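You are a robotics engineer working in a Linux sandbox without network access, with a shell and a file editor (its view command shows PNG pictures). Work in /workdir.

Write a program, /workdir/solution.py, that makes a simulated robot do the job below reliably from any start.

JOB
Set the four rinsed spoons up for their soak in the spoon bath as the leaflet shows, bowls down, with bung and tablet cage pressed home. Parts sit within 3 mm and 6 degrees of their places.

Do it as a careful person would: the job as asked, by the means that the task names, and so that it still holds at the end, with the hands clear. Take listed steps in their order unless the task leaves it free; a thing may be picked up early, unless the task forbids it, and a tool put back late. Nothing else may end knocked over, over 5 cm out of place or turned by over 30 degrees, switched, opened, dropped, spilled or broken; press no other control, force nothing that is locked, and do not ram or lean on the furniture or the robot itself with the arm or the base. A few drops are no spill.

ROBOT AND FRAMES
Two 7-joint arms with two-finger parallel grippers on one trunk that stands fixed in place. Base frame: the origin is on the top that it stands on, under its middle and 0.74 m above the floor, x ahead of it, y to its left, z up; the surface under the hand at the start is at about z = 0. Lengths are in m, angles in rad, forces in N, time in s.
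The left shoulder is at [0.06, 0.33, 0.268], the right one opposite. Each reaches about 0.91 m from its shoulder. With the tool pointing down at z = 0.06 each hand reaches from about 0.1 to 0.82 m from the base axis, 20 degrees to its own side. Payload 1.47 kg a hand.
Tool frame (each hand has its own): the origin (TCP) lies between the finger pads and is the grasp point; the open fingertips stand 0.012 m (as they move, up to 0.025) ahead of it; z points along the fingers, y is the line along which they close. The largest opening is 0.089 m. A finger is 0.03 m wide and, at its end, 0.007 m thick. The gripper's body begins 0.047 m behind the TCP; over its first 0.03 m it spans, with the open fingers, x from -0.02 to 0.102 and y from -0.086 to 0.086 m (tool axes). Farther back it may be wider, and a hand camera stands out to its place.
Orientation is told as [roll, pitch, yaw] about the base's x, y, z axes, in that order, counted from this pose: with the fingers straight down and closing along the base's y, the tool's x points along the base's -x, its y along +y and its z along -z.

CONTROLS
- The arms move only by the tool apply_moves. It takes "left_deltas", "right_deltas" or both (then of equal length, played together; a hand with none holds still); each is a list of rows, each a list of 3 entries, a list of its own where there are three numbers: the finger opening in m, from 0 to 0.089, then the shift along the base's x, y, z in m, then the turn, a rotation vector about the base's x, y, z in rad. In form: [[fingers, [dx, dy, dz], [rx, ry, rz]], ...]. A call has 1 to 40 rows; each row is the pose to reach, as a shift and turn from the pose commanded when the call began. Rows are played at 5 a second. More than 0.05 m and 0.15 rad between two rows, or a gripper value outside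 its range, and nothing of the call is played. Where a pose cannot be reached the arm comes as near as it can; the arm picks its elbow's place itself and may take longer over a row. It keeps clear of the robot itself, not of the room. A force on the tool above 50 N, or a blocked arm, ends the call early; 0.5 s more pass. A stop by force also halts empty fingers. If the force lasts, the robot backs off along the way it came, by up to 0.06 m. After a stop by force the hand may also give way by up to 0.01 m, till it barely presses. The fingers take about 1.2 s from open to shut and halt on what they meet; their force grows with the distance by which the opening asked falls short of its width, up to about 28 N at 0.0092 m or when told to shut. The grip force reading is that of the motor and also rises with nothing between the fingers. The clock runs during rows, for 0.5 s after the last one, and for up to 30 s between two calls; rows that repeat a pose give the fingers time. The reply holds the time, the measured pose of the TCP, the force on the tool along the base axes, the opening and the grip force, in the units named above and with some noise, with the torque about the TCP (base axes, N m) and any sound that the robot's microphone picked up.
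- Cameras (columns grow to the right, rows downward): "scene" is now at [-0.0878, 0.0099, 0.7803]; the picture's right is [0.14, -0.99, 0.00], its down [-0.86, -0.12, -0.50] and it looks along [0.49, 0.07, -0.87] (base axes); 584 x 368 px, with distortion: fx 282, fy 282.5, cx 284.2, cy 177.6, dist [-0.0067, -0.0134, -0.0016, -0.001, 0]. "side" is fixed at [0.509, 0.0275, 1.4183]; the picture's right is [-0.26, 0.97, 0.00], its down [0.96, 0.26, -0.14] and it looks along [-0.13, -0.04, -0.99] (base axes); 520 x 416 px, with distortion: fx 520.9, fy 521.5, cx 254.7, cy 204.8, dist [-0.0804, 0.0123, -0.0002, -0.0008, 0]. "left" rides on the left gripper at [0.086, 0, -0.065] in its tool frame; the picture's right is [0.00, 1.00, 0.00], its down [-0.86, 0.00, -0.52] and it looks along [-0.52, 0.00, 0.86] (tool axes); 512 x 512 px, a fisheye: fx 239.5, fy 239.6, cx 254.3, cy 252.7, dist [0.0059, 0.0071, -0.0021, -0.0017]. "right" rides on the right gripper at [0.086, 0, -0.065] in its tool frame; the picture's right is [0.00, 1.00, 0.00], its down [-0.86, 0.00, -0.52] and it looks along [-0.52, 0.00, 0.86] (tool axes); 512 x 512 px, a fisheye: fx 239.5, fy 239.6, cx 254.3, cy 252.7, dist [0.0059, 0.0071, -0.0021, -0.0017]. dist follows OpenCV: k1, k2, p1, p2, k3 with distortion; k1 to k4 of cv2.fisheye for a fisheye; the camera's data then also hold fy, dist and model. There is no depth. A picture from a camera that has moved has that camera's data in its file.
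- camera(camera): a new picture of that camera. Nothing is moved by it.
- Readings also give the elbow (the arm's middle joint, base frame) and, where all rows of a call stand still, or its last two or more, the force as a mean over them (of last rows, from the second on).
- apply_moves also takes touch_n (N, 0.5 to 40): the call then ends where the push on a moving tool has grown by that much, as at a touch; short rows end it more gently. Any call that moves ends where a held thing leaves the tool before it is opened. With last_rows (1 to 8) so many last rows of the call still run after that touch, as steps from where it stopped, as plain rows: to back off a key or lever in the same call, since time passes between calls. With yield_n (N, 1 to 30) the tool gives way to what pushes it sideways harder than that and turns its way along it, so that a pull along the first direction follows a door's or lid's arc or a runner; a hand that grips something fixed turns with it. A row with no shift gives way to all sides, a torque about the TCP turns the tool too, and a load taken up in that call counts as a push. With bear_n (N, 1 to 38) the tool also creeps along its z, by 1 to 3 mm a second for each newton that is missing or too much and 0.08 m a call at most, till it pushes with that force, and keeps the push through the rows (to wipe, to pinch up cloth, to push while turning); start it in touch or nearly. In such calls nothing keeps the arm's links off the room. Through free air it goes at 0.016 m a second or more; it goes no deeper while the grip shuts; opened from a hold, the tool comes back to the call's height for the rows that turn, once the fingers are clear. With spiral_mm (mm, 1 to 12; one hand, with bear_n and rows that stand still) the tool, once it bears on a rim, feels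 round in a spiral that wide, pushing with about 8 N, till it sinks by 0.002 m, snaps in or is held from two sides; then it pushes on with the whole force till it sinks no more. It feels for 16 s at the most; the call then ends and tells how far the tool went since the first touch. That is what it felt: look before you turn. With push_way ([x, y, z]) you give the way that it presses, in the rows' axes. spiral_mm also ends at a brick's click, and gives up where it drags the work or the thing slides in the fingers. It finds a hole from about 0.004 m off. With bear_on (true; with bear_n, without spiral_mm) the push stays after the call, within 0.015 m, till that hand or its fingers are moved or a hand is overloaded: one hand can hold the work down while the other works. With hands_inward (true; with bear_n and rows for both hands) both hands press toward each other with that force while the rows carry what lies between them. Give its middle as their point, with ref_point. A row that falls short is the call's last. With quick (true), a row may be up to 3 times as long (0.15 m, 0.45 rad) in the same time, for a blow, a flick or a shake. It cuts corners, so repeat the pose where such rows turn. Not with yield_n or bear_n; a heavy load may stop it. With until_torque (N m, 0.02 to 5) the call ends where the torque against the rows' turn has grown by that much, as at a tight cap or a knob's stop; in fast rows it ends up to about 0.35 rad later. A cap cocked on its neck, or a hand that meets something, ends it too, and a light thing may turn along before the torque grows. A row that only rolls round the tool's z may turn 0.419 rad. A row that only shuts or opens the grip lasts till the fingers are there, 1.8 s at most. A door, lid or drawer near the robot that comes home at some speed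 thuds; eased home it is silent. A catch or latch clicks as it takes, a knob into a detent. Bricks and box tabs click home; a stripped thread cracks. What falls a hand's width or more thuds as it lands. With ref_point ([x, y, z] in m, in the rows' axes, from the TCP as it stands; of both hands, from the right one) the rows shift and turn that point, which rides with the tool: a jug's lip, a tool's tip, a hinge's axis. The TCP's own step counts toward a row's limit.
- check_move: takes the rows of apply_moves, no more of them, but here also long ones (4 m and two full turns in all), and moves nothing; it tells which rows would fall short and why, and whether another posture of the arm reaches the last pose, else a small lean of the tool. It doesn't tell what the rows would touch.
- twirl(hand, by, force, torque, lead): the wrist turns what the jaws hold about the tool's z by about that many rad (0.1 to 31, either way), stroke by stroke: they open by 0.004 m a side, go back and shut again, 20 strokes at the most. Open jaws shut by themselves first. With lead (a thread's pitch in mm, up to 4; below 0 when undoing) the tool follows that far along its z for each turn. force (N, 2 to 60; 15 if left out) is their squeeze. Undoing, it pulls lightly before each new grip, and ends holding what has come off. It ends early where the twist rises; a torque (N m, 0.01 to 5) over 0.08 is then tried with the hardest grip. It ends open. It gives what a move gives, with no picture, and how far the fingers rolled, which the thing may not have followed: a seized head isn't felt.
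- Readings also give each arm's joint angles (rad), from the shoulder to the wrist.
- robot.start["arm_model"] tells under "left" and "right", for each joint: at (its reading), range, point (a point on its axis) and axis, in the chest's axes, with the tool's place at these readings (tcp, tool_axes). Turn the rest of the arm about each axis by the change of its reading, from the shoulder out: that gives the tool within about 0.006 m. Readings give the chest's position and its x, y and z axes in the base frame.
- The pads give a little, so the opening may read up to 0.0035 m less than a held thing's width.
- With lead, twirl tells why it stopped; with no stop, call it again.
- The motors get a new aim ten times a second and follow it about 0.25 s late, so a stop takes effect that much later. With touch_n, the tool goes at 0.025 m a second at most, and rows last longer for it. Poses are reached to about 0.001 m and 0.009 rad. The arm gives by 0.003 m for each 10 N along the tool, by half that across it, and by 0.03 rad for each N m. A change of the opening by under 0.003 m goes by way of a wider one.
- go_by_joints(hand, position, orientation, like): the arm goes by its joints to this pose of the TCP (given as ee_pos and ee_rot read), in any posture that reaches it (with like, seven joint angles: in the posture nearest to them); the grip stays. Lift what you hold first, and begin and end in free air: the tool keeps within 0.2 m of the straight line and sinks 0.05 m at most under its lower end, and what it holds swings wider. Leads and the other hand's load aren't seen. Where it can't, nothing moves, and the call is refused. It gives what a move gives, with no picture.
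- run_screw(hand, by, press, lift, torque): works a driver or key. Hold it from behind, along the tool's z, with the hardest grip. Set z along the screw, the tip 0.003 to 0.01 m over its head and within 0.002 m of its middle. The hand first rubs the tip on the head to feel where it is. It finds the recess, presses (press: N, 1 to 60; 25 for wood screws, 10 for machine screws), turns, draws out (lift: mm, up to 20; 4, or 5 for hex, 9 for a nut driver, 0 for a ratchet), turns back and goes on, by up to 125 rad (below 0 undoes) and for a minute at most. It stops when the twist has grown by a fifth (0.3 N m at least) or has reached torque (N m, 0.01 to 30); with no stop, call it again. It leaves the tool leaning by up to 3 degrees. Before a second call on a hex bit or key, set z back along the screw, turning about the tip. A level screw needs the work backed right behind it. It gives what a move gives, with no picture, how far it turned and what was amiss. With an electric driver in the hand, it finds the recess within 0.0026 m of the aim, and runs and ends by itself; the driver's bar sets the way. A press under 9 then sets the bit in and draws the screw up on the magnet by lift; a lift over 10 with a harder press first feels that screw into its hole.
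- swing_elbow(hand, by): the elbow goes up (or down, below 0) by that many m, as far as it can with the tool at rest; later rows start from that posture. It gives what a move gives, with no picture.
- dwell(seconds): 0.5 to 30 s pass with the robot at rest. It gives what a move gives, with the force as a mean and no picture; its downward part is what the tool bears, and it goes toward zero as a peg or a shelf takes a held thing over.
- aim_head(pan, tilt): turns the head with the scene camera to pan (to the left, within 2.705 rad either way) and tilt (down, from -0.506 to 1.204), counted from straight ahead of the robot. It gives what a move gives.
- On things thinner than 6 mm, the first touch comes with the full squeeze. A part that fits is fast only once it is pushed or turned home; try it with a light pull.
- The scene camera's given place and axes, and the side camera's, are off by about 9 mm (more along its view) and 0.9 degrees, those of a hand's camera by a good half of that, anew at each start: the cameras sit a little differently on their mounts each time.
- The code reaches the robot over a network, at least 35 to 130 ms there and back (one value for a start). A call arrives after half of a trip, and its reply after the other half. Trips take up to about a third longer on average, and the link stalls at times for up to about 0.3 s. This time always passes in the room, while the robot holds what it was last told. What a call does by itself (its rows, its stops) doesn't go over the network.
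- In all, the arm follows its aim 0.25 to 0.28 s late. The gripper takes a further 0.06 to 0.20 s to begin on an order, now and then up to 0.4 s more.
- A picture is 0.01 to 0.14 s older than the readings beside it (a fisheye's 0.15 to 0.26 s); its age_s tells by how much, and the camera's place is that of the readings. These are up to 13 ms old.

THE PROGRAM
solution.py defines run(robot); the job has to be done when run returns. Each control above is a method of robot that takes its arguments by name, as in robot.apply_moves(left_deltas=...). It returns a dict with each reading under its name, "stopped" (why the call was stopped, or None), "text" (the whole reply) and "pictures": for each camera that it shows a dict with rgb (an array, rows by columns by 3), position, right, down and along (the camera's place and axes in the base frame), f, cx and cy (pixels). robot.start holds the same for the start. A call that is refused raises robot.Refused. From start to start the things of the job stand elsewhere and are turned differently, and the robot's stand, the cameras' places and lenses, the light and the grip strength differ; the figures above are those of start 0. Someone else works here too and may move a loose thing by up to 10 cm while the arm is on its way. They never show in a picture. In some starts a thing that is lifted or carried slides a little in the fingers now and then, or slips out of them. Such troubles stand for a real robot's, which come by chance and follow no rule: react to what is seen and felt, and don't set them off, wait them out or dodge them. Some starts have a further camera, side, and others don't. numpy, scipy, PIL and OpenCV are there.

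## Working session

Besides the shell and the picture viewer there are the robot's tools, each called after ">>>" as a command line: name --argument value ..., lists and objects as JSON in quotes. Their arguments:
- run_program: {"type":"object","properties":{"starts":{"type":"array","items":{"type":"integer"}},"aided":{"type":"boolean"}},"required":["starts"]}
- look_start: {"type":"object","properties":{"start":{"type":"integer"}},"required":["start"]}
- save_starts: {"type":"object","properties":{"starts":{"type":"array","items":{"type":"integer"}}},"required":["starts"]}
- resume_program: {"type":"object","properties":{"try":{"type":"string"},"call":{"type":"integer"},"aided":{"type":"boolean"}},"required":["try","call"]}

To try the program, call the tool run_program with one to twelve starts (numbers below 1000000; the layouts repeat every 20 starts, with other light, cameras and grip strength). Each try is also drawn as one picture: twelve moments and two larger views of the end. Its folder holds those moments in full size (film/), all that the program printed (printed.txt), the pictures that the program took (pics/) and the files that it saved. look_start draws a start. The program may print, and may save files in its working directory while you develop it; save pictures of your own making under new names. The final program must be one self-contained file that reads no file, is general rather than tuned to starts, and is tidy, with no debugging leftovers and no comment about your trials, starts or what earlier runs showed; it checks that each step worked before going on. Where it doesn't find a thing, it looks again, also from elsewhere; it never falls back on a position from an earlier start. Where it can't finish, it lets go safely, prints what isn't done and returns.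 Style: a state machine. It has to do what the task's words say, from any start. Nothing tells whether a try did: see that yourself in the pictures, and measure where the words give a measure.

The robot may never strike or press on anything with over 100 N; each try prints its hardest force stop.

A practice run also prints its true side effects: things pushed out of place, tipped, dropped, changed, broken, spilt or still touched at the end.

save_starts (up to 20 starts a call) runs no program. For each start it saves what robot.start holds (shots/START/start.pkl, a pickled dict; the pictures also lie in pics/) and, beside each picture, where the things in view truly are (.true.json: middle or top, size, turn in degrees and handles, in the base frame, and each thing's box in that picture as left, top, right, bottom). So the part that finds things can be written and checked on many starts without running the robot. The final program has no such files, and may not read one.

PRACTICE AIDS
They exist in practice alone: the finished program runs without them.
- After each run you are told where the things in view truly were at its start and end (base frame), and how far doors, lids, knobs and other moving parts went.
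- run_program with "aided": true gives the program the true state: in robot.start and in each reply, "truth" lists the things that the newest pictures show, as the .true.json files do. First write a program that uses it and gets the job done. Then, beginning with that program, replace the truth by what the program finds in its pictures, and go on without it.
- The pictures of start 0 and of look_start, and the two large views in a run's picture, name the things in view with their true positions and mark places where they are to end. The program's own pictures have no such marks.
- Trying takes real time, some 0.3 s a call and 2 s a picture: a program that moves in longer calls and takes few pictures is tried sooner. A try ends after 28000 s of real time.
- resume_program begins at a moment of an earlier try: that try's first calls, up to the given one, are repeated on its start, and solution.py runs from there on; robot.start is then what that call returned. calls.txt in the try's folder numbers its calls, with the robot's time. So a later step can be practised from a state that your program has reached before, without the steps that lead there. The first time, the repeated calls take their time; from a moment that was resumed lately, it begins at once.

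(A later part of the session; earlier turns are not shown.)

View /tmp/m1.png

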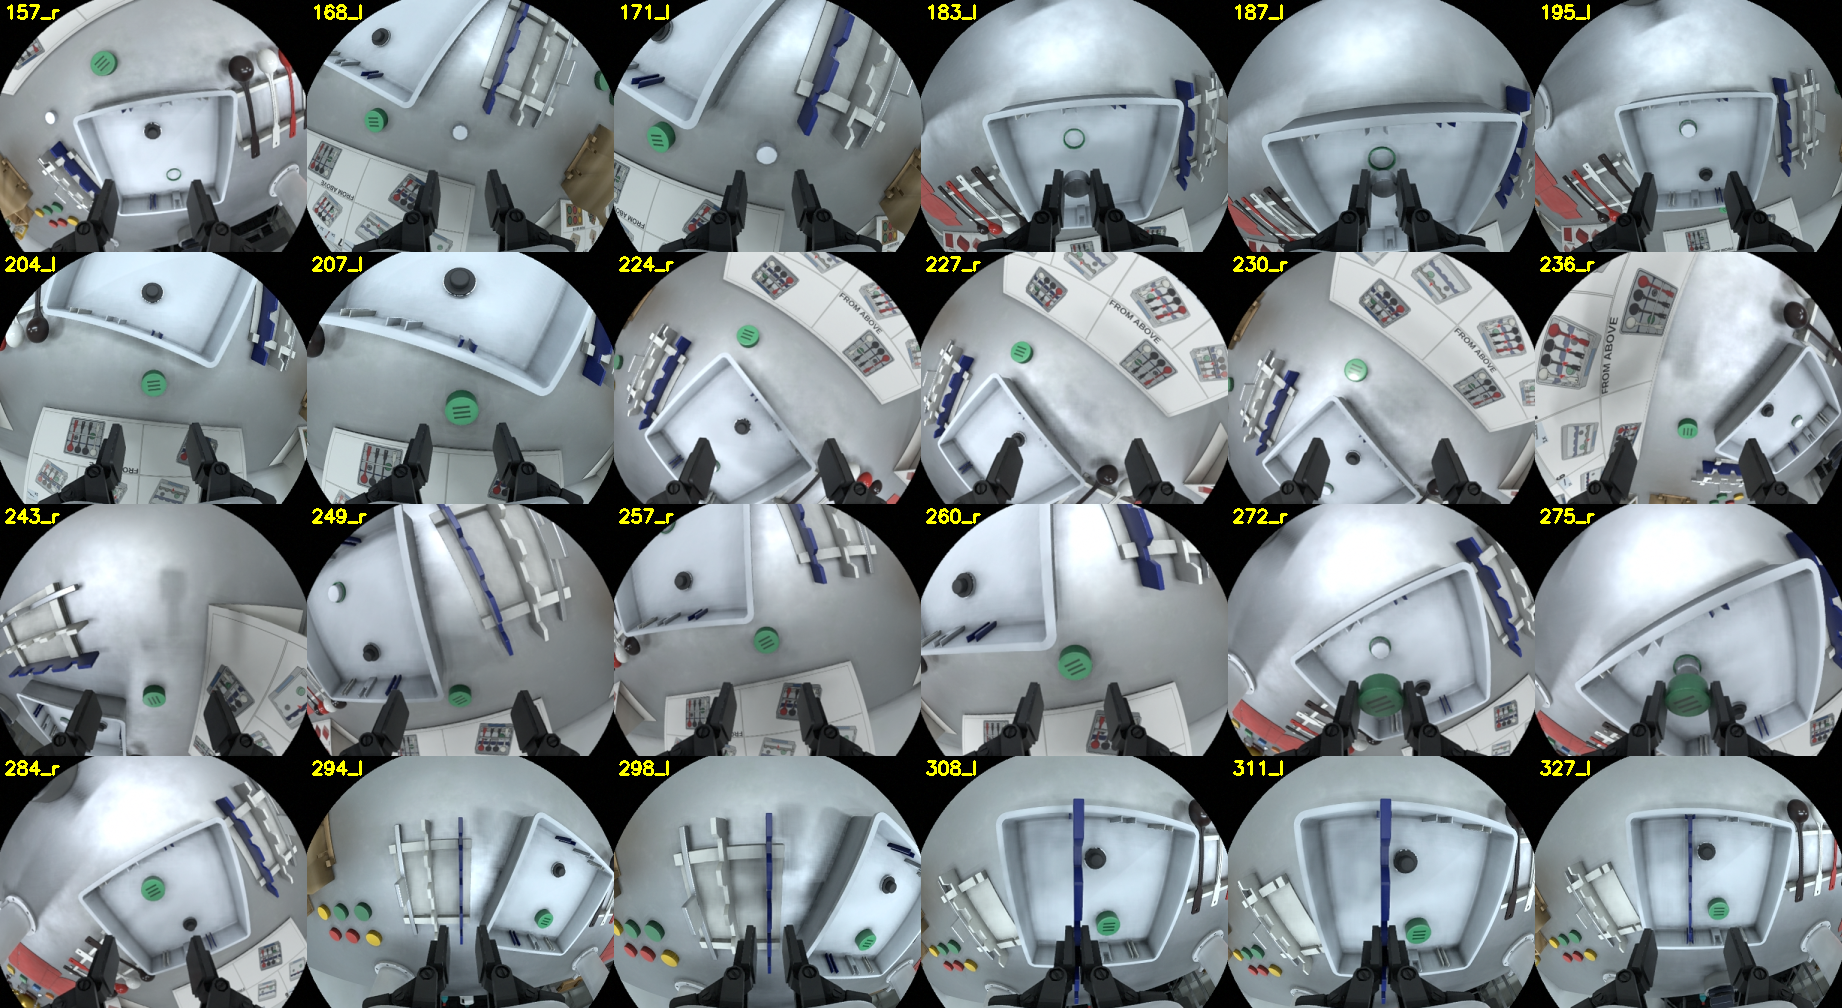

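View /tmp/m2.png

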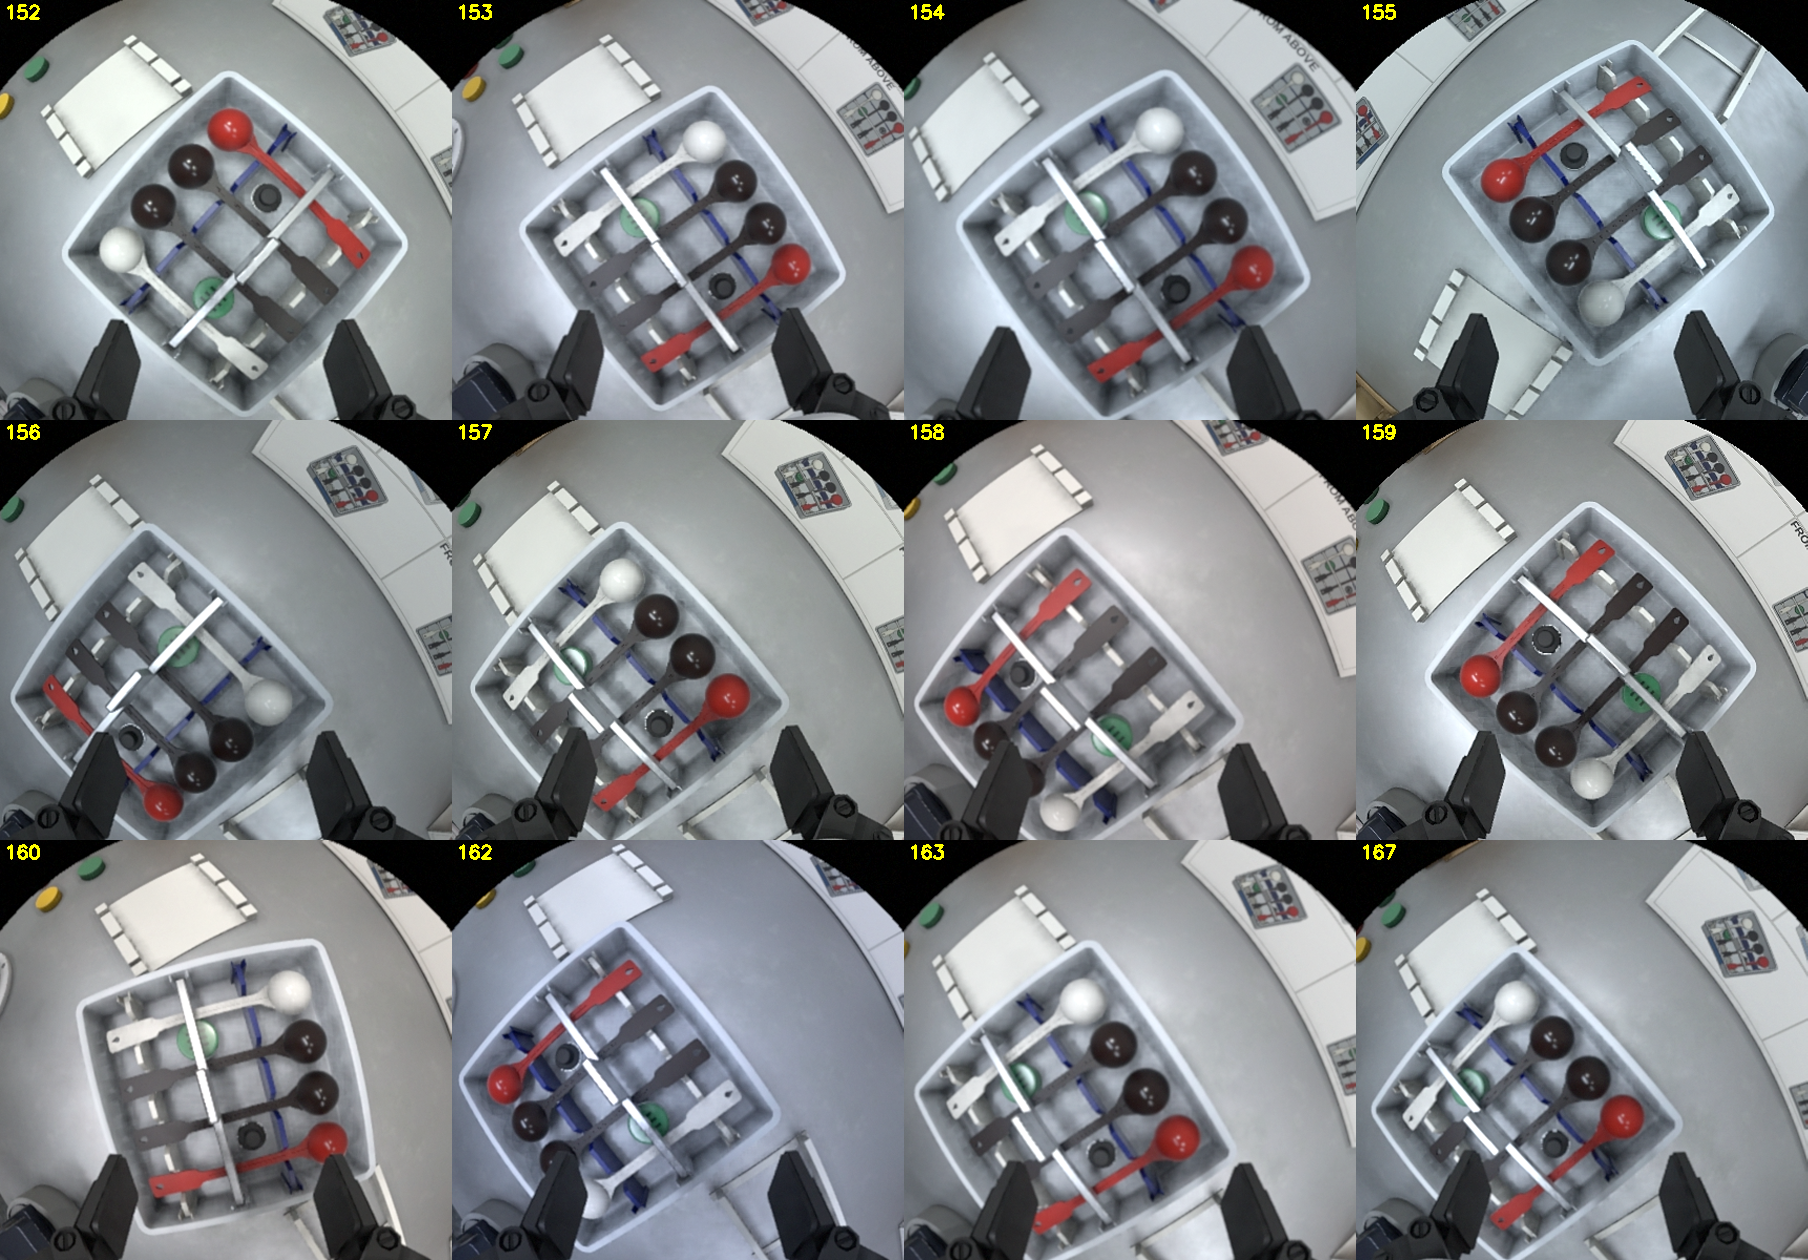

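>>> run_program --starts '[161,164,165,166,168,169,170,171,173,174,176,178]'

```text
start 161: the program ran to its end; ended at 672 s after 498 calls; force stops 0; side effects: none; picture: runs/035_start161/film.png
truly, at the start (base frame, m): spoon bath middle [0.221, -0.045, 0.026], turned 9.0 degrees; sterilising tablet middle [0.486, 0.14, 0.007], turned -98.0 degrees; blue comb middle [0.334, 0.13, 0.021], turned 0.0 degrees; white comb middle [0.334, 0.175, 0.021], turned 0.0 degrees; steel weight bar middle [0.31, 0.255, 0.019], turned 5.0 degrees; white dosing spoon middle [0.334, -0.257, 0.034], turned 0.0 degrees; brown dosing spoon middle [0.334, -0.367, 0.034], turned 0.0 degrees; brown dosing spoon middle [0.334, -0.202, 0.034], turned 0.0 degrees; red dosing spoon middle [0.334, -0.312, 0.034], turned 0.0 degrees; drain bung middle [0.465, -0.32, 0.008], turned 30.0 degrees; tablet cage middle [0.486, -0.081, 0.009], turned -166.0 degrees; spoon soak leaflet middle [0.666, -0.047, 0.133], turned -90.0 degrees; handle board middle [0.449, 0.385, 0.089], turned 0.0 degrees; red gift box left lid wing middle [0.32, -0.505, 0.002], turned to 0.0 degrees (shut 90.0, open 0.0); green bottle cap middle [0.286, 0.33, 0.008], turned 90.0 degrees; red gift box left back ear middle [0.228, -0.494, 0.002], turned to 0.0 degrees (shut 90.0, open 0.0)
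truly, at the end (base frame, m): spoon bath middle [0.221, -0.046, 0.026], turned 9.0 degrees; sterilising tablet middle [0.177, -0.068, 0.013], turned -111.0 degrees; blue comb middle [0.215, -0.012, 0.023], turned 9.0 degrees; white comb middle [0.231, -0.111, 0.023], turned 9.0 degrees; steel weight bar middle [0.224, -0.062, 0.05], turned 9.0 degrees; white dosing spoon middle [0.151, -0.056, 0.036], turned 98.0 degrees; brown dosing spoon middle [0.244, -0.042, 0.036], turned 99.0 degrees; brown dosing spoon middle [0.197, -0.05, 0.036], turned 98.0 degrees; red dosing spoon middle [0.291, -0.036, 0.036], turned 99.0 degrees; drain bung middle [0.269, -0.029, 0.015], turned 84.0 degrees; tablet cage middle [0.176, -0.069, 0.015], turned -172.0 degrees; handle board middle [0.449, 0.385, 0.089], turned 0.0 degrees; yellow bottle cap middle [0.286, 0.47, 0.008], turned 90.0 degrees; short divider middle [0.449, 0.465, 0.037], turned 0.0 degrees; red gift box left lid wing middle [0.32, -0.505, 0.002], turned to 0.0 degrees (shut 90.0, open 0.0); wooden bottle carrier middle [0.354, 0.62, 0.031], turned -90.0 degrees
truly, parts that move: red gift box left lid wing turns from 90 (shut) to 0 (open) degrees: 0 at the start, 0 to 0 on the way, 0 at the end; red gift box left back ear turns from 90 (shut) to 0 (open) degrees: 0 at the start, 0 to 0 on the way, 0 at the end; red gift box lid turns from 90 (shut) to 0 (open) degrees: -0 at the start, -0 to -0 on the way, -0 at the end; red gift box back wall turns from 90 (shut) to 0 (open) degrees: -0 at the start, -0 to -0 on the way, -0 at the end; red gift box lid flap turns from 90 (shut) to 0 (open) degrees: 0 at the start, 0 to 0 on the way, 0 at the end; red gift box left side turns from 90 (shut) to 0 (open) degrees: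 0 at the start, 0 to 0 on the way, 0 at the end
Done: all parts are in the bath.

start 164: the program ran to its end; ended at 803 s after 605 calls; force stops 0; side effects: none; picture: runs/035_start164/film.png
truly, at the start (base frame, m): spoon bath middle [0.208, 0.02, 0.026], turned 17.0 degrees; sterilising tablet middle [0.321, 0.395, 0.007], turned 143.0 degrees; blue comb middle [0.284, 0.18, 0.021], turned 0.0 degrees; white comb middle [0.284, 0.225, 0.021], turned 0.0 degrees; steel weight bar middle [0.284, 0.27, 0.023], turned 0.0 degrees; white dosing spoon middle [0.284, -0.207, 0.034], turned 0.0 degrees; brown dosing spoon middle [0.284, -0.317, 0.034], turned 0.0 degrees; brown dosing spoon middle [0.284, -0.152, 0.034], turned 0.0 degrees; red dosing spoon middle [0.284, -0.262, 0.034], turned 0.0 degrees; drain bung middle [0.488, -0.209, 0.008], turned 79.0 degrees; tablet cage middle [0.384, 0.091, 0.009], turned -88.0 degrees; spoon soak leaflet middle [0.606, 0.036, 0.133], turned -90.0 degrees; handle board middle [0.399, 0.435, 0.089], turned 0.0 degrees; short divider middle [0.399, 0.475, 0.037], turned 0.0 degrees; green bottle cap middle [0.236, 0.38, 0.008], turned 90.0 degrees; short divider middle [0.399, 0.515, 0.037], turned 0.0 degrees
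truly, at the end (base frame, m): spoon bath middle [0.206, 0.02, 0.026], turned 16.0 degrees; sterilising tablet middle [0.165, -0.01, 0.013], turned -88.0 degrees; blue comb middle [0.196, 0.052, 0.023], turned -164.0 degrees; white comb middle [0.224, -0.043, 0.023], turned 16.0 degrees; steel weight bar middle [0.211, 0.005, 0.05], turned 16.0 degrees; white dosing spoon middle [0.138, 0.0, 0.036], turned 106.0 degrees; brown dosing spoon middle [0.227, 0.027, 0.036], turned 106.0 degrees; brown dosing spoon middle [0.184, 0.013, 0.036], turned 106.0 degrees; red dosing spoon middle [0.272, 0.04, 0.036], turned 106.0 degrees; drain bung middle [0.251, 0.043, 0.015], turned -151.0 degrees; tablet cage middle [0.164, -0.009, 0.015], turned 18.0 degrees; handle board middle [0.399, 0.435, 0.089], turned 0.0 degrees; short divider middle [0.399, 0.515, 0.037], turned 0.0 degrees; short divider middle [0.399, 0.475, 0.037], turned 0.0 degrees; yellow bottle cap middle [0.236, 0.52, 0.008], turned 90.0 degrees; gift box leaflet middle [0.513, -0.59, 0.133], turned -90.0 degrees
truly, parts that move: red gift box left lid wing turns from 90 (shut) to 0 (open) degrees: 0 at the start, 0 to 0 on the way, 0 at the end; red gift box lid turns from 90 (shut) to 0 (open) degrees: -0 at the start, -0 to -0 on the way, -0 at the end; red gift box lid flap turns from 90 (shut) to 0 (open) degrees: 0 at the start, 0 to 0 on the way, 0 at the end; red gift box left back ear turns from 90 (shut) to 0 (open) degrees: 0 at the start, 0 to 0 on the way, 0 at the end; red gift box left side turns from 90 (shut) to 0 (open) degrees: 0 at the start, 0 to 0 on the way, 0 at the end
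Done: all parts are in the bath.

start 165: the program ran to its end; ended at 1996 s after 1431 calls; force stops 0; side effects: none; picture: runs/035_start165/film.png
truly, at the start (base frame, m): spoon bath middle [0.2, 0.051, 0.026], turned -88.0 degrees; sterilising tablet middle [0.343, 0.131, 0.007], turned -109.0 degrees; blue comb middle [0.178, 0.191, 0.017], turned -2.0 degrees; white comb middle [0.234, 0.275, 0.021], turned 0.0 degrees; steel weight bar middle [0.234, 0.32, 0.023], turned 0.0 degrees; white dosing spoon middle [0.234, -0.158, 0.034], turned 0.0 degrees; brown dosing spoon middle [0.234, -0.268, 0.034], turned 0.0 degrees; brown dosing spoon middle [0.234, -0.102, 0.034], turned 0.0 degrees; red dosing spoon middle [0.234, -0.213, 0.034], turned 0.0 degrees; drain bung middle [0.36, 0.032, 0.008], turned 145.0 degrees; tablet cage middle [0.311, 0.412, 0.009], turned -111.0 degrees; spoon soak leaflet middle [0.57, 0.001, 0.133], turned -88.0 degrees; handle board middle [0.349, 0.485, 0.089], turned 0.0 degrees; short divider middle [0.349, 0.525, 0.037], turned 0.0 degrees; short divider middle [0.349, 0.565, 0.037], turned 0.0 degrees; green bottle cap middle [0.186, 0.43, 0.008], turned 90.0 degrees
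truly, at the end (base frame, m): spoon bath middle [0.173, 0.066, 0.026], turned -88.0 degrees; sterilising tablet middle [0.156, 0.112, 0.013], turned -40.0 degrees; blue comb middle [0.208, 0.067, 0.023], turned -88.0 degrees; white comb middle [0.108, 0.062, 0.023], turned 92.0 degrees; steel weight bar middle [0.157, 0.066, 0.05], turned -88.0 degrees; white dosing spoon middle [0.17, 0.135, 0.036], turned 3.0 degrees; brown dosing spoon middle [0.172, 0.09, 0.036], turned 2.0 degrees; brown dosing spoon middle [0.173, 0.041, 0.036], turned 3.0 degrees; red dosing spoon middle [0.176, -0.006, 0.036], turned 3.0 degrees; drain bung middle [0.184, 0.016, 0.015], turned -146.0 degrees; tablet cage middle [0.156, 0.113, 0.015], turned -87.0 degrees; handle board middle [0.349, 0.485, 0.089], turned 0.0 degrees; gift box leaflet middle [0.463, -0.54, 0.133], turned -90.0 degrees; short divider middle [0.349, 0.525, 0.037], turned 0.0 degrees; short divider middle [0.349, 0.565, 0.037], turned 0.0 degrees; red gift box lid flap middle [0.301, -0.52, 0.002], turned to 0.0 degrees (shut 90.0, open 0.0)
truly, parts that move: red gift box lid flap turns from 90 (shut) to 0 (open) degrees: 0 at the start, 0 to 0 on the way, 0 at the end; red gift box lid turns from 90 (shut) to 0 (open) degrees: -0 at the start, -0 to -0 on the way, -0 at the end; red gift box left lid wing turns from 90 (shut) to 0 (open) degrees: 0 at the start, 0 to 0 on the way, 0 at the end; red gift box back wall turns from 90 (shut) to 0 (open) degrees: -0 at the start, -0 to -0 on the way, -0 at the end; red gift box left back ear turns from 90 (shut) to 0 (open) degrees: 0 at the start, 0 to 0 on the way, 0 at the end; red gift box left side turns from 90 (shut) to 0 (open) degrees: 0 at the start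, 0 to 0 on the way, 0 at the end
Done: all parts are in the bath.

start 166: the program ran to its end; ended at 673 s after 534 calls; force stops 0; side effects: none; picture: runs/035_start166/film.png
truly, at the start (base frame, m): spoon bath middle [0.218, 0.032, 0.026], turned 104.0 degrees; sterilising tablet middle [0.411, -0.054, 0.007], turned -41.0 degrees; blue comb middle [0.284, 0.18, 0.021], turned 0.0 degrees; white comb middle [0.284, 0.225, 0.021], turned 0.0 degrees; steel weight bar middle [0.285, 0.318, 0.019], turned 13.0 degrees; white dosing spoon middle [0.284, -0.208, 0.034], turned 0.0 degrees; brown dosing spoon middle [0.284, -0.318, 0.034], turned 0.0 degrees; brown dosing spoon middle [0.284, -0.152, 0.034], turned 0.0 degrees; red dosing spoon middle [0.284, -0.263, 0.034], turned 0.0 degrees; drain bung middle [0.466, -0.338, 0.008], turned -68.0 degrees; tablet cage middle [0.479, 0.32, 0.009], turned -35.0 degrees; handle board middle [0.399, 0.435, 0.089], turned 0.0 degrees; spoon soak leaflet middle [0.606, -0.094, 0.133], turned -92.0 degrees; short divider middle [0.399, 0.475, 0.037], turned 0.0 degrees; green bottle cap middle [0.236, 0.38, 0.008], turned 90.0 degrees; short divider middle [0.399, 0.515, 0.037], turned 0.0 degrees
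truly, at the end (base frame, m): spoon bath middle [0.217, 0.031, 0.026], turned 104.0 degrees; sterilising tablet middle [0.245, -0.012, 0.013], turned -49.0 degrees; blue comb middle [0.184, 0.023, 0.023], turned -76.0 degrees; white comb middle [0.281, 0.048, 0.023], turned -76.0 degrees; steel weight bar middle [0.233, 0.034, 0.05], turned -76.0 degrees; white dosing spoon middle [0.234, -0.037, 0.036], turned -166.0 degrees; brown dosing spoon middle [0.212, 0.054, 0.036], turned -165.0 degrees; brown dosing spoon middle [0.222, 0.008, 0.036], turned -165.0 degrees; red dosing spoon middle [0.2, 0.101, 0.036], turned -165.0 degrees; drain bung middle [0.196, 0.078, 0.015], turned -77.0 degrees; tablet cage middle [0.245, -0.011, 0.015], turned -83.0 degrees; handle board middle [0.399, 0.435, 0.089], turned 0.0 degrees; short divider middle [0.399, 0.515, 0.037], turned 0.0 degrees; short divider middle [0.399, 0.475, 0.037], turned 0.0 degrees; yellow bottle cap middle [0.236, 0.52, 0.008], turned 90.0 degrees; gift box leaflet middle [0.513, -0.59, 0.133], turned -90.0 degrees
truly, parts that move: red gift box left lid wing turns from 90 (shut) to 0 (open) degrees: 0 at the start, 0 to 0 on the way, 0 at the end; red gift box lid turns from 90 (shut) to 0 (open) degrees: -0 at the start, -0 to -0 on the way, -0 at the end; red gift box lid flap turns from 90 (shut) to 0 (open) degrees: 0 at the start, 0 to 0 on the way, 0 at the end; red gift box left back ear turns from 90 (shut) to 0 (open) degrees: 0 at the start, 0 to 0 on the way, 0 at the end; red gift box left side turns from 90 (shut) to 0 (open) degrees: 0 at the start, 0 to 0 on the way, 0 at the end
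Done: all parts are in the bath.

start 168: the program ran to its end; ended at 624 s after 480 calls; force stops 0; side effects: none; picture: runs/035_start168/film.png
truly, at the start (base frame, m): spoon bath middle [0.22, 0.014, 0.026], turned -71.0 degrees; sterilising tablet middle [0.397, -0.059, 0.007], turned -157.0 degrees; blue comb middle [0.284, 0.18, 0.021], turned 0.0 degrees; white comb middle [0.284, 0.225, 0.021], turned 0.0 degrees; steel weight bar middle [0.309, 0.3, 0.019], turned 5.0 degrees; white dosing spoon middle [0.284, -0.208, 0.034], turned 0.0 degrees; brown dosing spoon middle [0.284, -0.318, 0.034], turned 0.0 degrees; brown dosing spoon middle [0.284, -0.152, 0.034], turned 0.0 degrees; red dosing spoon middle [0.284, -0.263, 0.034], turned 0.0 degrees; drain bung middle [0.413, -0.143, 0.008], turned -105.0 degrees; tablet cage middle [0.542, 0.312, 0.009], turned 167.0 degrees; spoon soak leaflet middle [0.621, -0.031, 0.133], turned -91.0 degrees; handle board middle [0.399, 0.435, 0.089], turned 0.0 degrees; short divider middle [0.399, 0.475, 0.037], turned 0.0 degrees; short divider middle [0.399, 0.515, 0.037], turned 0.0 degrees; green bottle cap middle [0.236, 0.38, 0.008], turned 90.0 degrees
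truly, at the end (base frame, m): spoon bath middle [0.22, 0.013, 0.026], turned -71.0 degrees; sterilising tablet middle [0.19, 0.053, 0.013], turned 178.0 degrees; blue comb middle [0.253, 0.024, 0.023], turned -71.0 degrees; white comb middle [0.158, -0.009, 0.023], turned -71.0 degrees; steel weight bar middle [0.205, 0.008, 0.05], turned -71.0 degrees; white dosing spoon middle [0.197, 0.079, 0.036], turned 19.0 degrees; brown dosing spoon middle [0.228, -0.011, 0.036], turned 20.0 degrees; brown dosing spoon middle [0.213, 0.034, 0.036], turned 20.0 degrees; red dosing spoon middle [0.244, -0.055, 0.036], turned 20.0 degrees; drain bung middle [0.245, -0.031, 0.015], turned 4.0 degrees; tablet cage middle [0.189, 0.053, 0.015], turned 107.0 degrees; handle board middle [0.399, 0.435, 0.089], turned 0.0 degrees; short divider middle [0.399, 0.515, 0.037], turned 0.0 degrees; short divider middle [0.399, 0.475, 0.037], turned 0.0 degrees; yellow bottle cap middle [0.236, 0.52, 0.008], turned 90.0 degrees; gift box leaflet middle [0.513, -0.59, 0.133], turned -90.0 degrees
truly, parts that move: red gift box left lid wing turns from 90 (shut) to 0 (open) degrees: 0 at the start, 0 to 0 on the way, 0 at the end; red gift box lid turns from 90 (shut) to 0 (open) degrees: -0 at the start, -0 to -0 on the way, -0 at the end; red gift box lid flap turns from 90 (shut) to 0 (open) degrees: 0 at the start, 0 to 0 on the way, 0 at the end; red gift box left back ear turns from 90 (shut) to 0 (open) degrees: 0 at the start, 0 to 0 on the way, 0 at the end; red gift box left side turns from 90 (shut) to 0 (open) degrees: 0 at the start, 0 to 0 on the way, 0 at the end
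Done: all parts are in the bath.

start 169: the program ran to its end; ended at 589 s after 476 calls; force stops 0; side effects: none; picture: runs/035_start169/film.png
truly, at the start (base frame, m): spoon bath middle [0.252, 0.026, 0.026], turned -97.0 degrees; sterilising tablet middle [0.469, 0.019, 0.007], turned -79.0 degrees; blue comb middle [0.284, 0.18, 0.021], turned 0.0 degrees; white comb middle [0.284, 0.225, 0.021], turned 0.0 degrees; steel weight bar middle [0.287, 0.315, 0.019], turned 14.0 degrees; white dosing spoon middle [0.284, -0.208, 0.034], turned 0.0 degrees; brown dosing spoon middle [0.284, -0.318, 0.034], turned 0.0 degrees; brown dosing spoon middle [0.284, -0.152, 0.034], turned 0.0 degrees; red dosing spoon middle [0.284, -0.263, 0.034], turned 0.0 degrees; drain bung middle [0.406, -0.037, 0.008], turned 128.0 degrees; tablet cage middle [0.429, 0.22, 0.009], turned 6.0 degrees; handle board middle [0.399, 0.435, 0.089], turned 0.0 degrees; spoon soak leaflet middle [0.611, 0.113, 0.133], turned -91.0 degrees; green bottle cap middle [0.236, 0.38, 0.008], turned 90.0 degrees; yellow bottle cap middle [0.164, 0.38, 0.008], turned 90.0 degrees; short divider middle [0.399, 0.475, 0.037], turned 0.0 degrees
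truly, at the end (base frame, m): spoon bath middle [0.251, 0.024, 0.026], turned -97.0 degrees; sterilising tablet middle [0.24, 0.073, 0.013], turned -176.0 degrees; blue comb middle [0.285, 0.021, 0.023], turned -97.0 degrees; white comb middle [0.186, 0.033, 0.023], turned -97.0 degrees; steel weight bar middle [0.236, 0.026, 0.05], turned -97.0 degrees; white dosing spoon middle [0.258, 0.094, 0.036], turned -7.0 degrees; brown dosing spoon middle [0.248, 0.001, 0.036], turned -7.0 degrees; brown dosing spoon middle [0.254, 0.048, 0.036], turned -7.0 degrees; red dosing spoon middle [0.243, -0.045, 0.036], turned -6.0 degrees; drain bung middle [0.254, -0.026, 0.015], turned -171.0 degrees; tablet cage middle [0.241, 0.074, 0.015], turned 84.0 degrees; handle board middle [0.399, 0.435, 0.089], turned 0.0 degrees; short divider middle [0.399, 0.515, 0.037], turned 0.0 degrees; short divider middle [0.399, 0.475, 0.037], turned 0.0 degrees; yellow bottle cap middle [0.236, 0.52, 0.008], turned 90.0 degrees; gift box leaflet middle [0.513, -0.59, 0.133], turned -90.0 degrees
truly, parts that move: red gift box left lid wing turns from 90 (shut) to 0 (open) degrees: 0 at the start, 0 to 0 on the way, 0 at the end; red gift box lid turns from 90 (shut) to 0 (open) degrees: -0 at the start, -0 to -0 on the way, -0 at the end; red gift box lid flap turns from 90 (shut) to 0 (open) degrees: 0 at the start, 0 to 0 on the way, 0 at the end; red gift box left back ear turns from 90 (shut) to 0 (open) degrees: 0 at the start, 0 to 0 on the way, 0 at the end; red gift box left side turns from 90 (shut) to 0 (open) degrees: 0 at the start, 0 to 0 on the way, 0 at the end
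Done: all parts are in the bath.

start 170: the program ran to its end; ended at 714 s after 582 calls; force stops 0; side effects: none; picture: runs/035_start170/film.png
truly, at the start (base frame, m): spoon bath middle [0.304, 0.014, 0.026], turned 86.0 degrees; sterilising tablet middle [0.098, 0.247, 0.007], turned -16.0 degrees; blue comb middle [0.284, 0.18, 0.021], turned 0.0 degrees; white comb middle [0.284, 0.225, 0.021], turned 0.0 degrees; steel weight bar middle [0.284, 0.27, 0.023], turned 0.0 degrees; white dosing spoon middle [0.284, -0.208, 0.034], turned 0.0 degrees; brown dosing spoon middle [0.284, -0.318, 0.034], turned 0.0 degrees; brown dosing spoon middle [0.284, -0.152, 0.034], turned 0.0 degrees; red dosing spoon middle [0.284, -0.263, 0.034], turned 0.0 degrees; drain bung middle [0.486, -0.283, 0.008], turned 88.0 degrees; tablet cage middle [0.457, 0.337, 0.009], turned 115.0 degrees; handle board middle [0.399, 0.435, 0.089], turned 0.0 degrees; spoon soak leaflet middle [0.619, -0.011, 0.133], turned -87.0 degrees; short divider middle [0.399, 0.475, 0.037], turned 0.0 degrees; green bottle cap middle [0.236, 0.38, 0.008], turned 90.0 degrees; short divider middle [0.399, 0.515, 0.037], turned 0.0 degrees
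truly, at the end (base frame, m): spoon bath middle [0.303, 0.013, 0.026], turned 86.0 degrees; sterilising tablet middle [0.315, -0.037, 0.013], turned 0.0 degrees; blue comb middle [0.27, 0.015, 0.023], turned -94.0 degrees; white comb middle [0.369, 0.008, 0.023], turned -94.0 degrees; steel weight bar middle [0.32, 0.012, 0.05], turned -94.0 degrees; white dosing spoon middle [0.298, -0.058, 0.036], turned 176.0 degrees; brown dosing spoon middle [0.307, 0.036, 0.036], turned 177.0 degrees; brown dosing spoon middle [0.301, -0.012, 0.036], turned 175.0 degrees; red dosing spoon middle [0.309, 0.083, 0.036], turned 176.0 degrees; drain bung middle [0.298, 0.063, 0.015], turned 106.0 degrees; tablet cage middle [0.316, -0.036, 0.015], turned 85.0 degrees; handle board middle [0.399, 0.435, 0.089], turned 0.0 degrees; short divider middle [0.399, 0.515, 0.037], turned 0.0 degrees; short divider middle [0.399, 0.475, 0.037], turned 0.0 degrees; yellow bottle cap middle [0.236, 0.52, 0.008], turned 90.0 degrees; gift box leaflet middle [0.513, -0.59, 0.133], turned -90.0 degrees
truly, parts that move: red gift box left lid wing turns from 90 (shut) to 0 (open) degrees: 0 at the start, 0 to 0 on the way, 0 at the end; red gift box lid turns from 90 (shut) to 0 (open) degrees: -0 at the start, -0 to -0 on the way, -0 at the end; red gift box lid flap turns from 90 (shut) to 0 (open) degrees: 0 at the start, 0 to 0 on the way, 0 at the end; red gift box left back ear turns from 90 (shut) to 0 (open) degrees: 0 at the start, 0 to 0 on the way, 0 at the end; red gift box left side turns from 90 (shut) to 0 (open) degrees: 0 at the start, 0 to 0 on the way, 0 at the end
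Done: all parts are in the bath.

start 171: the program ran to its end; ended at 613 s after 485 calls; force stops 0; side effects: none; picture: runs/035_start171/film.png
truly, at the start (base frame, m): spoon bath middle [0.235, 0.072, 0.026], turned 84.0 degrees; sterilising tablet middle [0.411, 0.399, 0.007], turned -164.0 degrees; blue comb middle [0.334, 0.23, 0.021], turned 0.0 degrees; white comb middle [0.334, 0.275, 0.021], turned 0.0 degrees; steel weight bar middle [0.241, 0.339, 0.019], turned 11.0 degrees; white dosing spoon middle [0.334, -0.158, 0.034], turned 0.0 degrees; brown dosing spoon middle [0.334, -0.268, 0.034], turned 0.0 degrees; brown dosing spoon middle [0.334, -0.102, 0.034], turned 0.0 degrees; red dosing spoon middle [0.334, -0.213, 0.034], turned 0.0 degrees; drain bung middle [0.503, 0.05, 0.008], turned -57.0 degrees; tablet cage middle [0.43, 0.101, 0.009], turned -90.0 degrees; spoon soak leaflet middle [0.678, 0.05, 0.133], turned -90.0 degrees; handle board middle [0.449, 0.485, 0.089], turned 0.0 degrees; green bottle cap middle [0.286, 0.43, 0.008], turned 90.0 degrees; yellow bottle cap middle [0.214, 0.43, 0.008], turned 90.0 degrees; short divider middle [0.449, 0.525, 0.037], turned 0.0 degrees
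truly, at the end (base frame, m): spoon bath middle [0.234, 0.072, 0.026], turned 84.0 degrees; sterilising tablet middle [0.246, 0.023, 0.013], turned -170.0 degrees; blue comb middle [0.201, 0.075, 0.023], turned -96.0 degrees; white comb middle [0.3, 0.065, 0.023], turned -96.0 degrees; steel weight bar middle [0.25, 0.071, 0.05], turned -95.0 degrees; white dosing spoon middle [0.228, 0.002, 0.036], turned 174.0 degrees; brown dosing spoon middle [0.235, 0.094, 0.036], turned 174.0 degrees; brown dosing spoon middle [0.231, 0.049, 0.036], turned 174.0 degrees; red dosing spoon middle [0.241, 0.142, 0.036], turned 174.0 degrees; drain bung middle [0.23, 0.123, 0.015], turned -63.0 degrees; tablet cage middle [0.246, 0.023, 0.015], turned -94.0 degrees; handle board middle [0.449, 0.485, 0.089], turned 0.0 degrees; green bottle cap middle [0.286, 0.5, 0.008], turned 90.0 degrees; green bottle cap middle [0.286, 0.43, 0.008], turned 90.0 degrees; short divider middle [0.449, 0.525, 0.037], turned 0.0 degrees; yellow bottle cap middle [0.286, 0.57, 0.008], turned 90.0 degrees
truly, parts that move: red gift box lid turns from 90 (shut) to 0 (open) degrees: -0 at the start, -0 to -0 on the way, -0 at the end; red gift box back wall turns from 90 (shut) to 0 (open) degrees: -0 at the start, -0 to -0 on the way, -0 at the end; red gift box left lid wing turns from 90 (shut) to 0 (open) degrees: 0 at the start, 0 to 0 on the way, 0 at the end; red gift box lid flap turns from 90 (shut) to 0 (open) degrees: 0 at the start, 0 to 0 on the way, 0 at the end; red gift box left back ear turns from 90 (shut) to 0 (open) degrees: 0 at the start, 0 to 0 on the way, 0 at the end; red gift box left side turns from 90 (shut) to 0 (open) degrees: 0 at the start, 0 to 0 on the way, 0 at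 the end; red gift box left front ear turns from 90 (shut) to 0 (open) degrees: -0 at the start, -0 to -0 on the way, -0 at the end
Done: all parts are in the bath.

start 173: the program ran to its end; ended at 679 s after 524 calls; force stops 0; side effects: none; picture: runs/035_start173/film.png
truly, at the start (base frame, m): spoon bath middle [0.283, 0.012, 0.026], turned -88.0 degrees; sterilising tablet middle [0.46, 0.022, 0.007], turned -177.0 degrees; blue comb middle [0.364, 0.149, 0.017], turned 4.0 degrees; white comb middle [0.284, 0.225, 0.021], turned 0.0 degrees; steel weight bar middle [0.284, 0.27, 0.023], turned 0.0 degrees; white dosing spoon middle [0.284, -0.207, 0.034], turned 0.0 degrees; brown dosing spoon middle [0.284, -0.317, 0.034], turned 0.0 degrees; brown dosing spoon middle [0.284, -0.152, 0.034], turned 0.0 degrees; red dosing spoon middle [0.284, -0.262, 0.034], turned 0.0 degrees; drain bung middle [0.478, -0.229, 0.008], turned -97.0 degrees; tablet cage middle [0.461, 0.078, 0.009], turned 91.0 degrees; spoon soak leaflet middle [0.612, 0.124, 0.133], turned -87.0 degrees; handle board middle [0.399, 0.435, 0.089], turned 0.0 degrees; short divider middle [0.399, 0.475, 0.037], turned 0.0 degrees; green bottle cap middle [0.236, 0.38, 0.008], turned 90.0 degrees; red gift box left lid wing middle [0.27, -0.455, 0.002], turned to 0.0 degrees (shut 90.0, open 0.0)
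truly, at the end (base frame, m): spoon bath middle [0.283, 0.012, 0.026], turned -88.0 degrees; sterilising tablet middle [0.265, 0.059, 0.013], turned -101.0 degrees; blue comb middle [0.317, 0.013, 0.023], turned 93.0 degrees; white comb middle [0.217, 0.01, 0.023], turned -87.0 degrees; steel weight bar middle [0.267, 0.011, 0.05], turned -88.0 degrees; white dosing spoon middle [0.28, 0.082, 0.036], turned 3.0 degrees; brown dosing spoon middle [0.284, -0.011, 0.036], turned 2.0 degrees; brown dosing spoon middle [0.282, 0.035, 0.036], turned 2.0 degrees; red dosing spoon middle [0.286, -0.058, 0.036], turned 3.0 degrees; drain bung middle [0.294, -0.038, 0.015], turned 18.0 degrees; tablet cage middle [0.265, 0.059, 0.015], turned 91.0 degrees; handle board middle [0.399, 0.435, 0.089], turned 0.0 degrees; short divider middle [0.399, 0.515, 0.037], turned 0.0 degrees; short divider middle [0.399, 0.475, 0.037], turned 0.0 degrees; yellow bottle cap middle [0.236, 0.52, 0.008], turned 90.0 degrees; gift box leaflet middle [0.513, -0.59, 0.133], turned -90.0 degrees
truly, parts that move: red gift box left lid wing turns from 90 (shut) to 0 (open) degrees: 0 at the start, 0 to 0 on the way, 0 at the end; red gift box lid turns from 90 (shut) to 0 (open) degrees: -0 at the start, -0 to -0 on the way, -0 at the end; red gift box lid flap turns from 90 (shut) to 0 (open) degrees: 0 at the start, 0 to 0 on the way, 0 at the end; red gift box left back ear turns from 90 (shut) to 0 (open) degrees: 0 at the start, 0 to 0 on the way, 0 at the end; red gift box left side turns from 90 (shut) to 0 (open) degrees: 0 at the start, 0 to 0 on the way, 0 at the end
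Done: all parts are in the bath.

start 174: the program ran to its end; ended at 621 s after 480 calls; force stops 0; side effects: none; picture: runs/035_start174/film.png
truly, at the start (base frame, m): spoon bath middle [0.344, 0.046, 0.026], turned -92.0 degrees; sterilising tablet middle [0.339, 0.197, 0.007], turned -179.0 degrees; blue comb middle [0.284, 0.23, 0.021], turned 0.0 degrees; white comb middle [0.284, 0.275, 0.021], turned 0.0 degrees; steel weight bar middle [0.247, 0.365, 0.019], turned 6.0 degrees; white dosing spoon middle [0.284, -0.157, 0.034], turned 0.0 degrees; brown dosing spoon middle [0.284, -0.267, 0.034], turned 0.0 degrees; brown dosing spoon middle [0.284, -0.102, 0.034], turned 0.0 degrees; red dosing spoon middle [0.284, -0.212, 0.034], turned 0.0 degrees; drain bung middle [0.476, -0.146, 0.008], turned 3.0 degrees; tablet cage middle [0.397, 0.361, 0.009], turned -56.0 degrees; handle board middle [0.399, 0.485, 0.089], turned 0.0 degrees; spoon soak leaflet middle [0.62, 0.162, 0.133], turned -92.0 degrees; green bottle cap middle [0.236, 0.43, 0.008], turned 90.0 degrees; short divider middle [0.399, 0.525, 0.037], turned 0.0 degrees; yellow bottle cap middle [0.164, 0.43, 0.008], turned 90.0 degrees
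truly, at the end (base frame, m): spoon bath middle [0.344, 0.045, 0.026], turned -92.0 degrees; sterilising tablet middle [0.33, 0.094, 0.013], turned 156.0 degrees; blue comb middle [0.377, 0.044, 0.023], turned -92.0 degrees; white comb middle [0.278, 0.048, 0.023], turned -92.0 degrees; steel weight bar middle [0.328, 0.047, 0.05], turned -92.0 degrees; white dosing spoon middle [0.346, 0.115, 0.036], turned -2.0 degrees; brown dosing spoon middle [0.343, 0.021, 0.036], turned -2.0 degrees; brown dosing spoon middle [0.345, 0.07, 0.036], turned -2.0 degrees; red dosing spoon middle [0.341, -0.025, 0.036], turned -2.0 degrees; drain bung middle [0.351, -0.005, 0.015], turned -22.0 degrees; tablet cage middle [0.33, 0.094, 0.015], turned -93.0 degrees; handle board middle [0.399, 0.485, 0.089], turned 0.0 degrees; short divider middle [0.399, 0.525, 0.037], turned 0.0 degrees; short divider middle [0.399, 0.565, 0.037], turned 0.0 degrees; gift box leaflet middle [0.513, -0.54, 0.133], turned -90.0 degrees; green bottle cap middle [0.236, 0.5, 0.008], turned 90.0 degrees
truly, parts that move: red gift box lid turns from 90 (shut) to 0 (open) degrees: -0 at the start, -0 to -0 on the way, -0 at the end; red gift box lid flap turns from 90 (shut) to 0 (open) degrees: 0 at the start, 0 to 0 on the way, 0 at the end; red gift box left lid wing turns from 90 (shut) to 0 (open) degrees: 0 at the start, 0 to 0 on the way, 0 at the end; red gift box back wall turns from 90 (shut) to 0 (open) degrees: -0 at the start, -0 to -0 on the way, -0 at the end; red gift box left back ear turns from 90 (shut) to 0 (open) degrees: 0 at the start, 0 to 0 on the way, 0 at the end; red gift box left side turns from 90 (shut) to 0 (open) degrees: 0 at the start, 0 to 0 on the way, 0 at the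 end
Done: all parts are in the bath.

start 176: the program ran to its end; ended at 775 s after 595 calls; force stops 0; side effects: none; picture: runs/035_start176/film.png
truly, at the start (base frame, m): spoon bath middle [0.261, 0.025, 0.026], turned -174.0 degrees; sterilising tablet middle [0.458, 0.056, 0.007], turned 63.0 degrees; blue comb middle [0.294, 0.18, 0.021], turned 0.0 degrees; white comb middle [0.284, 0.225, 0.021], turned 0.0 degrees; steel weight bar middle [0.228, 0.312, 0.019], turned 0.0 degrees; white dosing spoon middle [0.284, -0.207, 0.034], turned 0.0 degrees; brown dosing spoon middle [0.284, -0.317, 0.034], turned 0.0 degrees; brown dosing spoon middle [0.284, -0.152, 0.034], turned 0.0 degrees; red dosing spoon middle [0.284, -0.262, 0.034], turned 0.0 degrees; drain bung middle [0.478, -0.081, 0.008], turned -71.0 degrees; tablet cage middle [0.488, 0.34, 0.009], turned -118.0 degrees; handle board middle [0.399, 0.435, 0.089], turned 0.0 degrees; spoon soak leaflet middle [0.608, -0.022, 0.133], turned -90.0 degrees; short divider middle [0.399, 0.475, 0.037], turned 0.0 degrees; green bottle cap middle [0.236, 0.38, 0.008], turned 90.0 degrees; short divider middle [0.399, 0.515, 0.037], turned 0.0 degrees
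truly, at the end (base frame, m): spoon bath middle [0.258, 0.026, 0.026], turned -174.0 degrees; sterilising tablet middle [0.304, 0.047, 0.013], turned -20.0 degrees; blue comb middle [0.262, -0.008, 0.023], turned 6.0 degrees; white comb middle [0.252, 0.092, 0.023], turned 6.0 degrees; steel weight bar middle [0.257, 0.042, 0.05], turned 6.0 degrees; white dosing spoon middle [0.328, 0.033, 0.036], turned -84.0 degrees; brown dosing spoon middle [0.281, 0.028, 0.036], turned -84.0 degrees; brown dosing spoon middle [0.235, 0.023, 0.036], turned -84.0 degrees; red dosing spoon middle [0.19, 0.019, 0.036], turned -84.0 degrees; drain bung middle [0.21, 0.012, 0.015], turned -65.0 degrees; tablet cage middle [0.304, 0.047, 0.015], turned -175.0 degrees; handle board middle [0.399, 0.435, 0.089], turned 0.0 degrees; short divider middle [0.399, 0.515, 0.037], turned 0.0 degrees; short divider middle [0.399, 0.475, 0.037], turned 0.0 degrees; yellow bottle cap middle [0.236, 0.52, 0.008], turned 90.0 degrees; gift box leaflet middle [0.513, -0.59, 0.133], turned -90.0 degrees
truly, parts that move: red gift box left lid wing turns from 90 (shut) to 0 (open) degrees: 0 at the start, 0 to 0 on the way, 0 at the end; red gift box lid turns from 90 (shut) to 0 (open) degrees: -0 at the start, -0 to -0 on the way, -0 at the end; red gift box lid flap turns from 90 (shut) to 0 (open) degrees: 0 at the start, 0 to 0 on the way, 0 at the end; red gift box left back ear turns from 90 (shut) to 0 (open) degrees: 0 at the start, 0 to 0 on the way, 0 at the end; red gift box left side turns from 90 (shut) to 0 (open) degrees: 0 at the start, 0 to 0 on the way, 0 at the end
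Done: all parts are in the bath.

start 178: the program ran to its end; ended at 785 s after 635 calls; force stops 0; side effects: none; picture: runs/035_start178/film.png
truly, at the start (base frame, m): spoon bath middle [0.22, 0.006, 0.026], turned 98.0 degrees; sterilising tablet middle [0.413, -0.056, 0.007], turned 113.0 degrees; blue comb middle [0.284, 0.18, 0.021], turned 0.0 degrees; white comb middle [0.284, 0.225, 0.021], turned 0.0 degrees; steel weight bar middle [0.353, 0.303, 0.019], turned -21.0 degrees; white dosing spoon middle [0.284, -0.207, 0.034], turned 0.0 degrees; brown dosing spoon middle [0.284, -0.317, 0.034], turned 0.0 degrees; brown dosing spoon middle [0.284, -0.152, 0.034], turned 0.0 degrees; red dosing spoon middle [0.284, -0.262, 0.034], turned 0.0 degrees; drain bung middle [0.456, -0.265, 0.008], turned 17.0 degrees; tablet cage middle [0.428, 0.14, 0.009], turned 1.0 degrees; spoon soak leaflet middle [0.602, 0.058, 0.133], turned -94.0 degrees; handle board middle [0.399, 0.435, 0.089], turned 0.0 degrees; short divider middle [0.399, 0.475, 0.037], turned 0.0 degrees; green bottle cap middle [0.236, 0.38, 0.008], turned 90.0 degrees; red gift box left lid wing middle [0.27, -0.455, 0.002], turned to 0.0 degrees (shut 90.0, open 0.0)
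truly, at the end (base frame, m): spoon bath middle [0.22, 0.005, 0.026], turned 97.0 degrees; sterilising tablet middle [0.243, -0.04, 0.013], turned 98.0 degrees; blue comb middle [0.186, -0.001, 0.023], turned -83.0 degrees; white comb middle [0.286, 0.013, 0.023], turned -83.0 degrees; steel weight bar middle [0.236, 0.006, 0.05], turned -83.0 degrees; white dosing spoon middle [0.23, -0.066, 0.036], turned -172.0 degrees; brown dosing spoon middle [0.217, 0.028, 0.036], turned -173.0 degrees; brown dosing spoon middle [0.223, -0.019, 0.036], turned -173.0 degrees; red dosing spoon middle [0.212, 0.074, 0.036], turned -173.0 degrees; drain bung middle [0.205, 0.053, 0.015], turned 98.0 degrees; tablet cage middle [0.242, -0.041, 0.015], turned -93.0 degrees; handle board middle [0.399, 0.435, 0.089], turned 0.0 degrees; short divider middle [0.399, 0.515, 0.037], turned 0.0 degrees; short divider middle [0.399, 0.475, 0.037], turned 0.0 degrees; yellow bottle cap middle [0.236, 0.52, 0.008], turned 90.0 degrees; gift box leaflet middle [0.513, -0.59, 0.133], turned -90.0 degrees
truly, parts that move: red gift box left lid wing turns from 90 (shut) to 0 (open) degrees: 0 at the start, 0 to 0 on the way, 0 at the end; red gift box lid turns from 90 (shut) to 0 (open) degrees: -0 at the start, -0 to -0 on the way, -0 at the end; red gift box lid flap turns from 90 (shut) to 0 (open) degrees: 0 at the start, 0 to 0 on the way, 0 at the end; red gift box left back ear turns from 90 (shut) to 0 (open) degrees: 0 at the start, 0 to 0 on the way, 0 at the end; red gift box left side turns from 90 (shut) to 0 (open) degrees: 0 at the start, 0 to 0 on the way, 0 at the end
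The bung slipped out of the fingers.
Done: all parts are in the bath.
```

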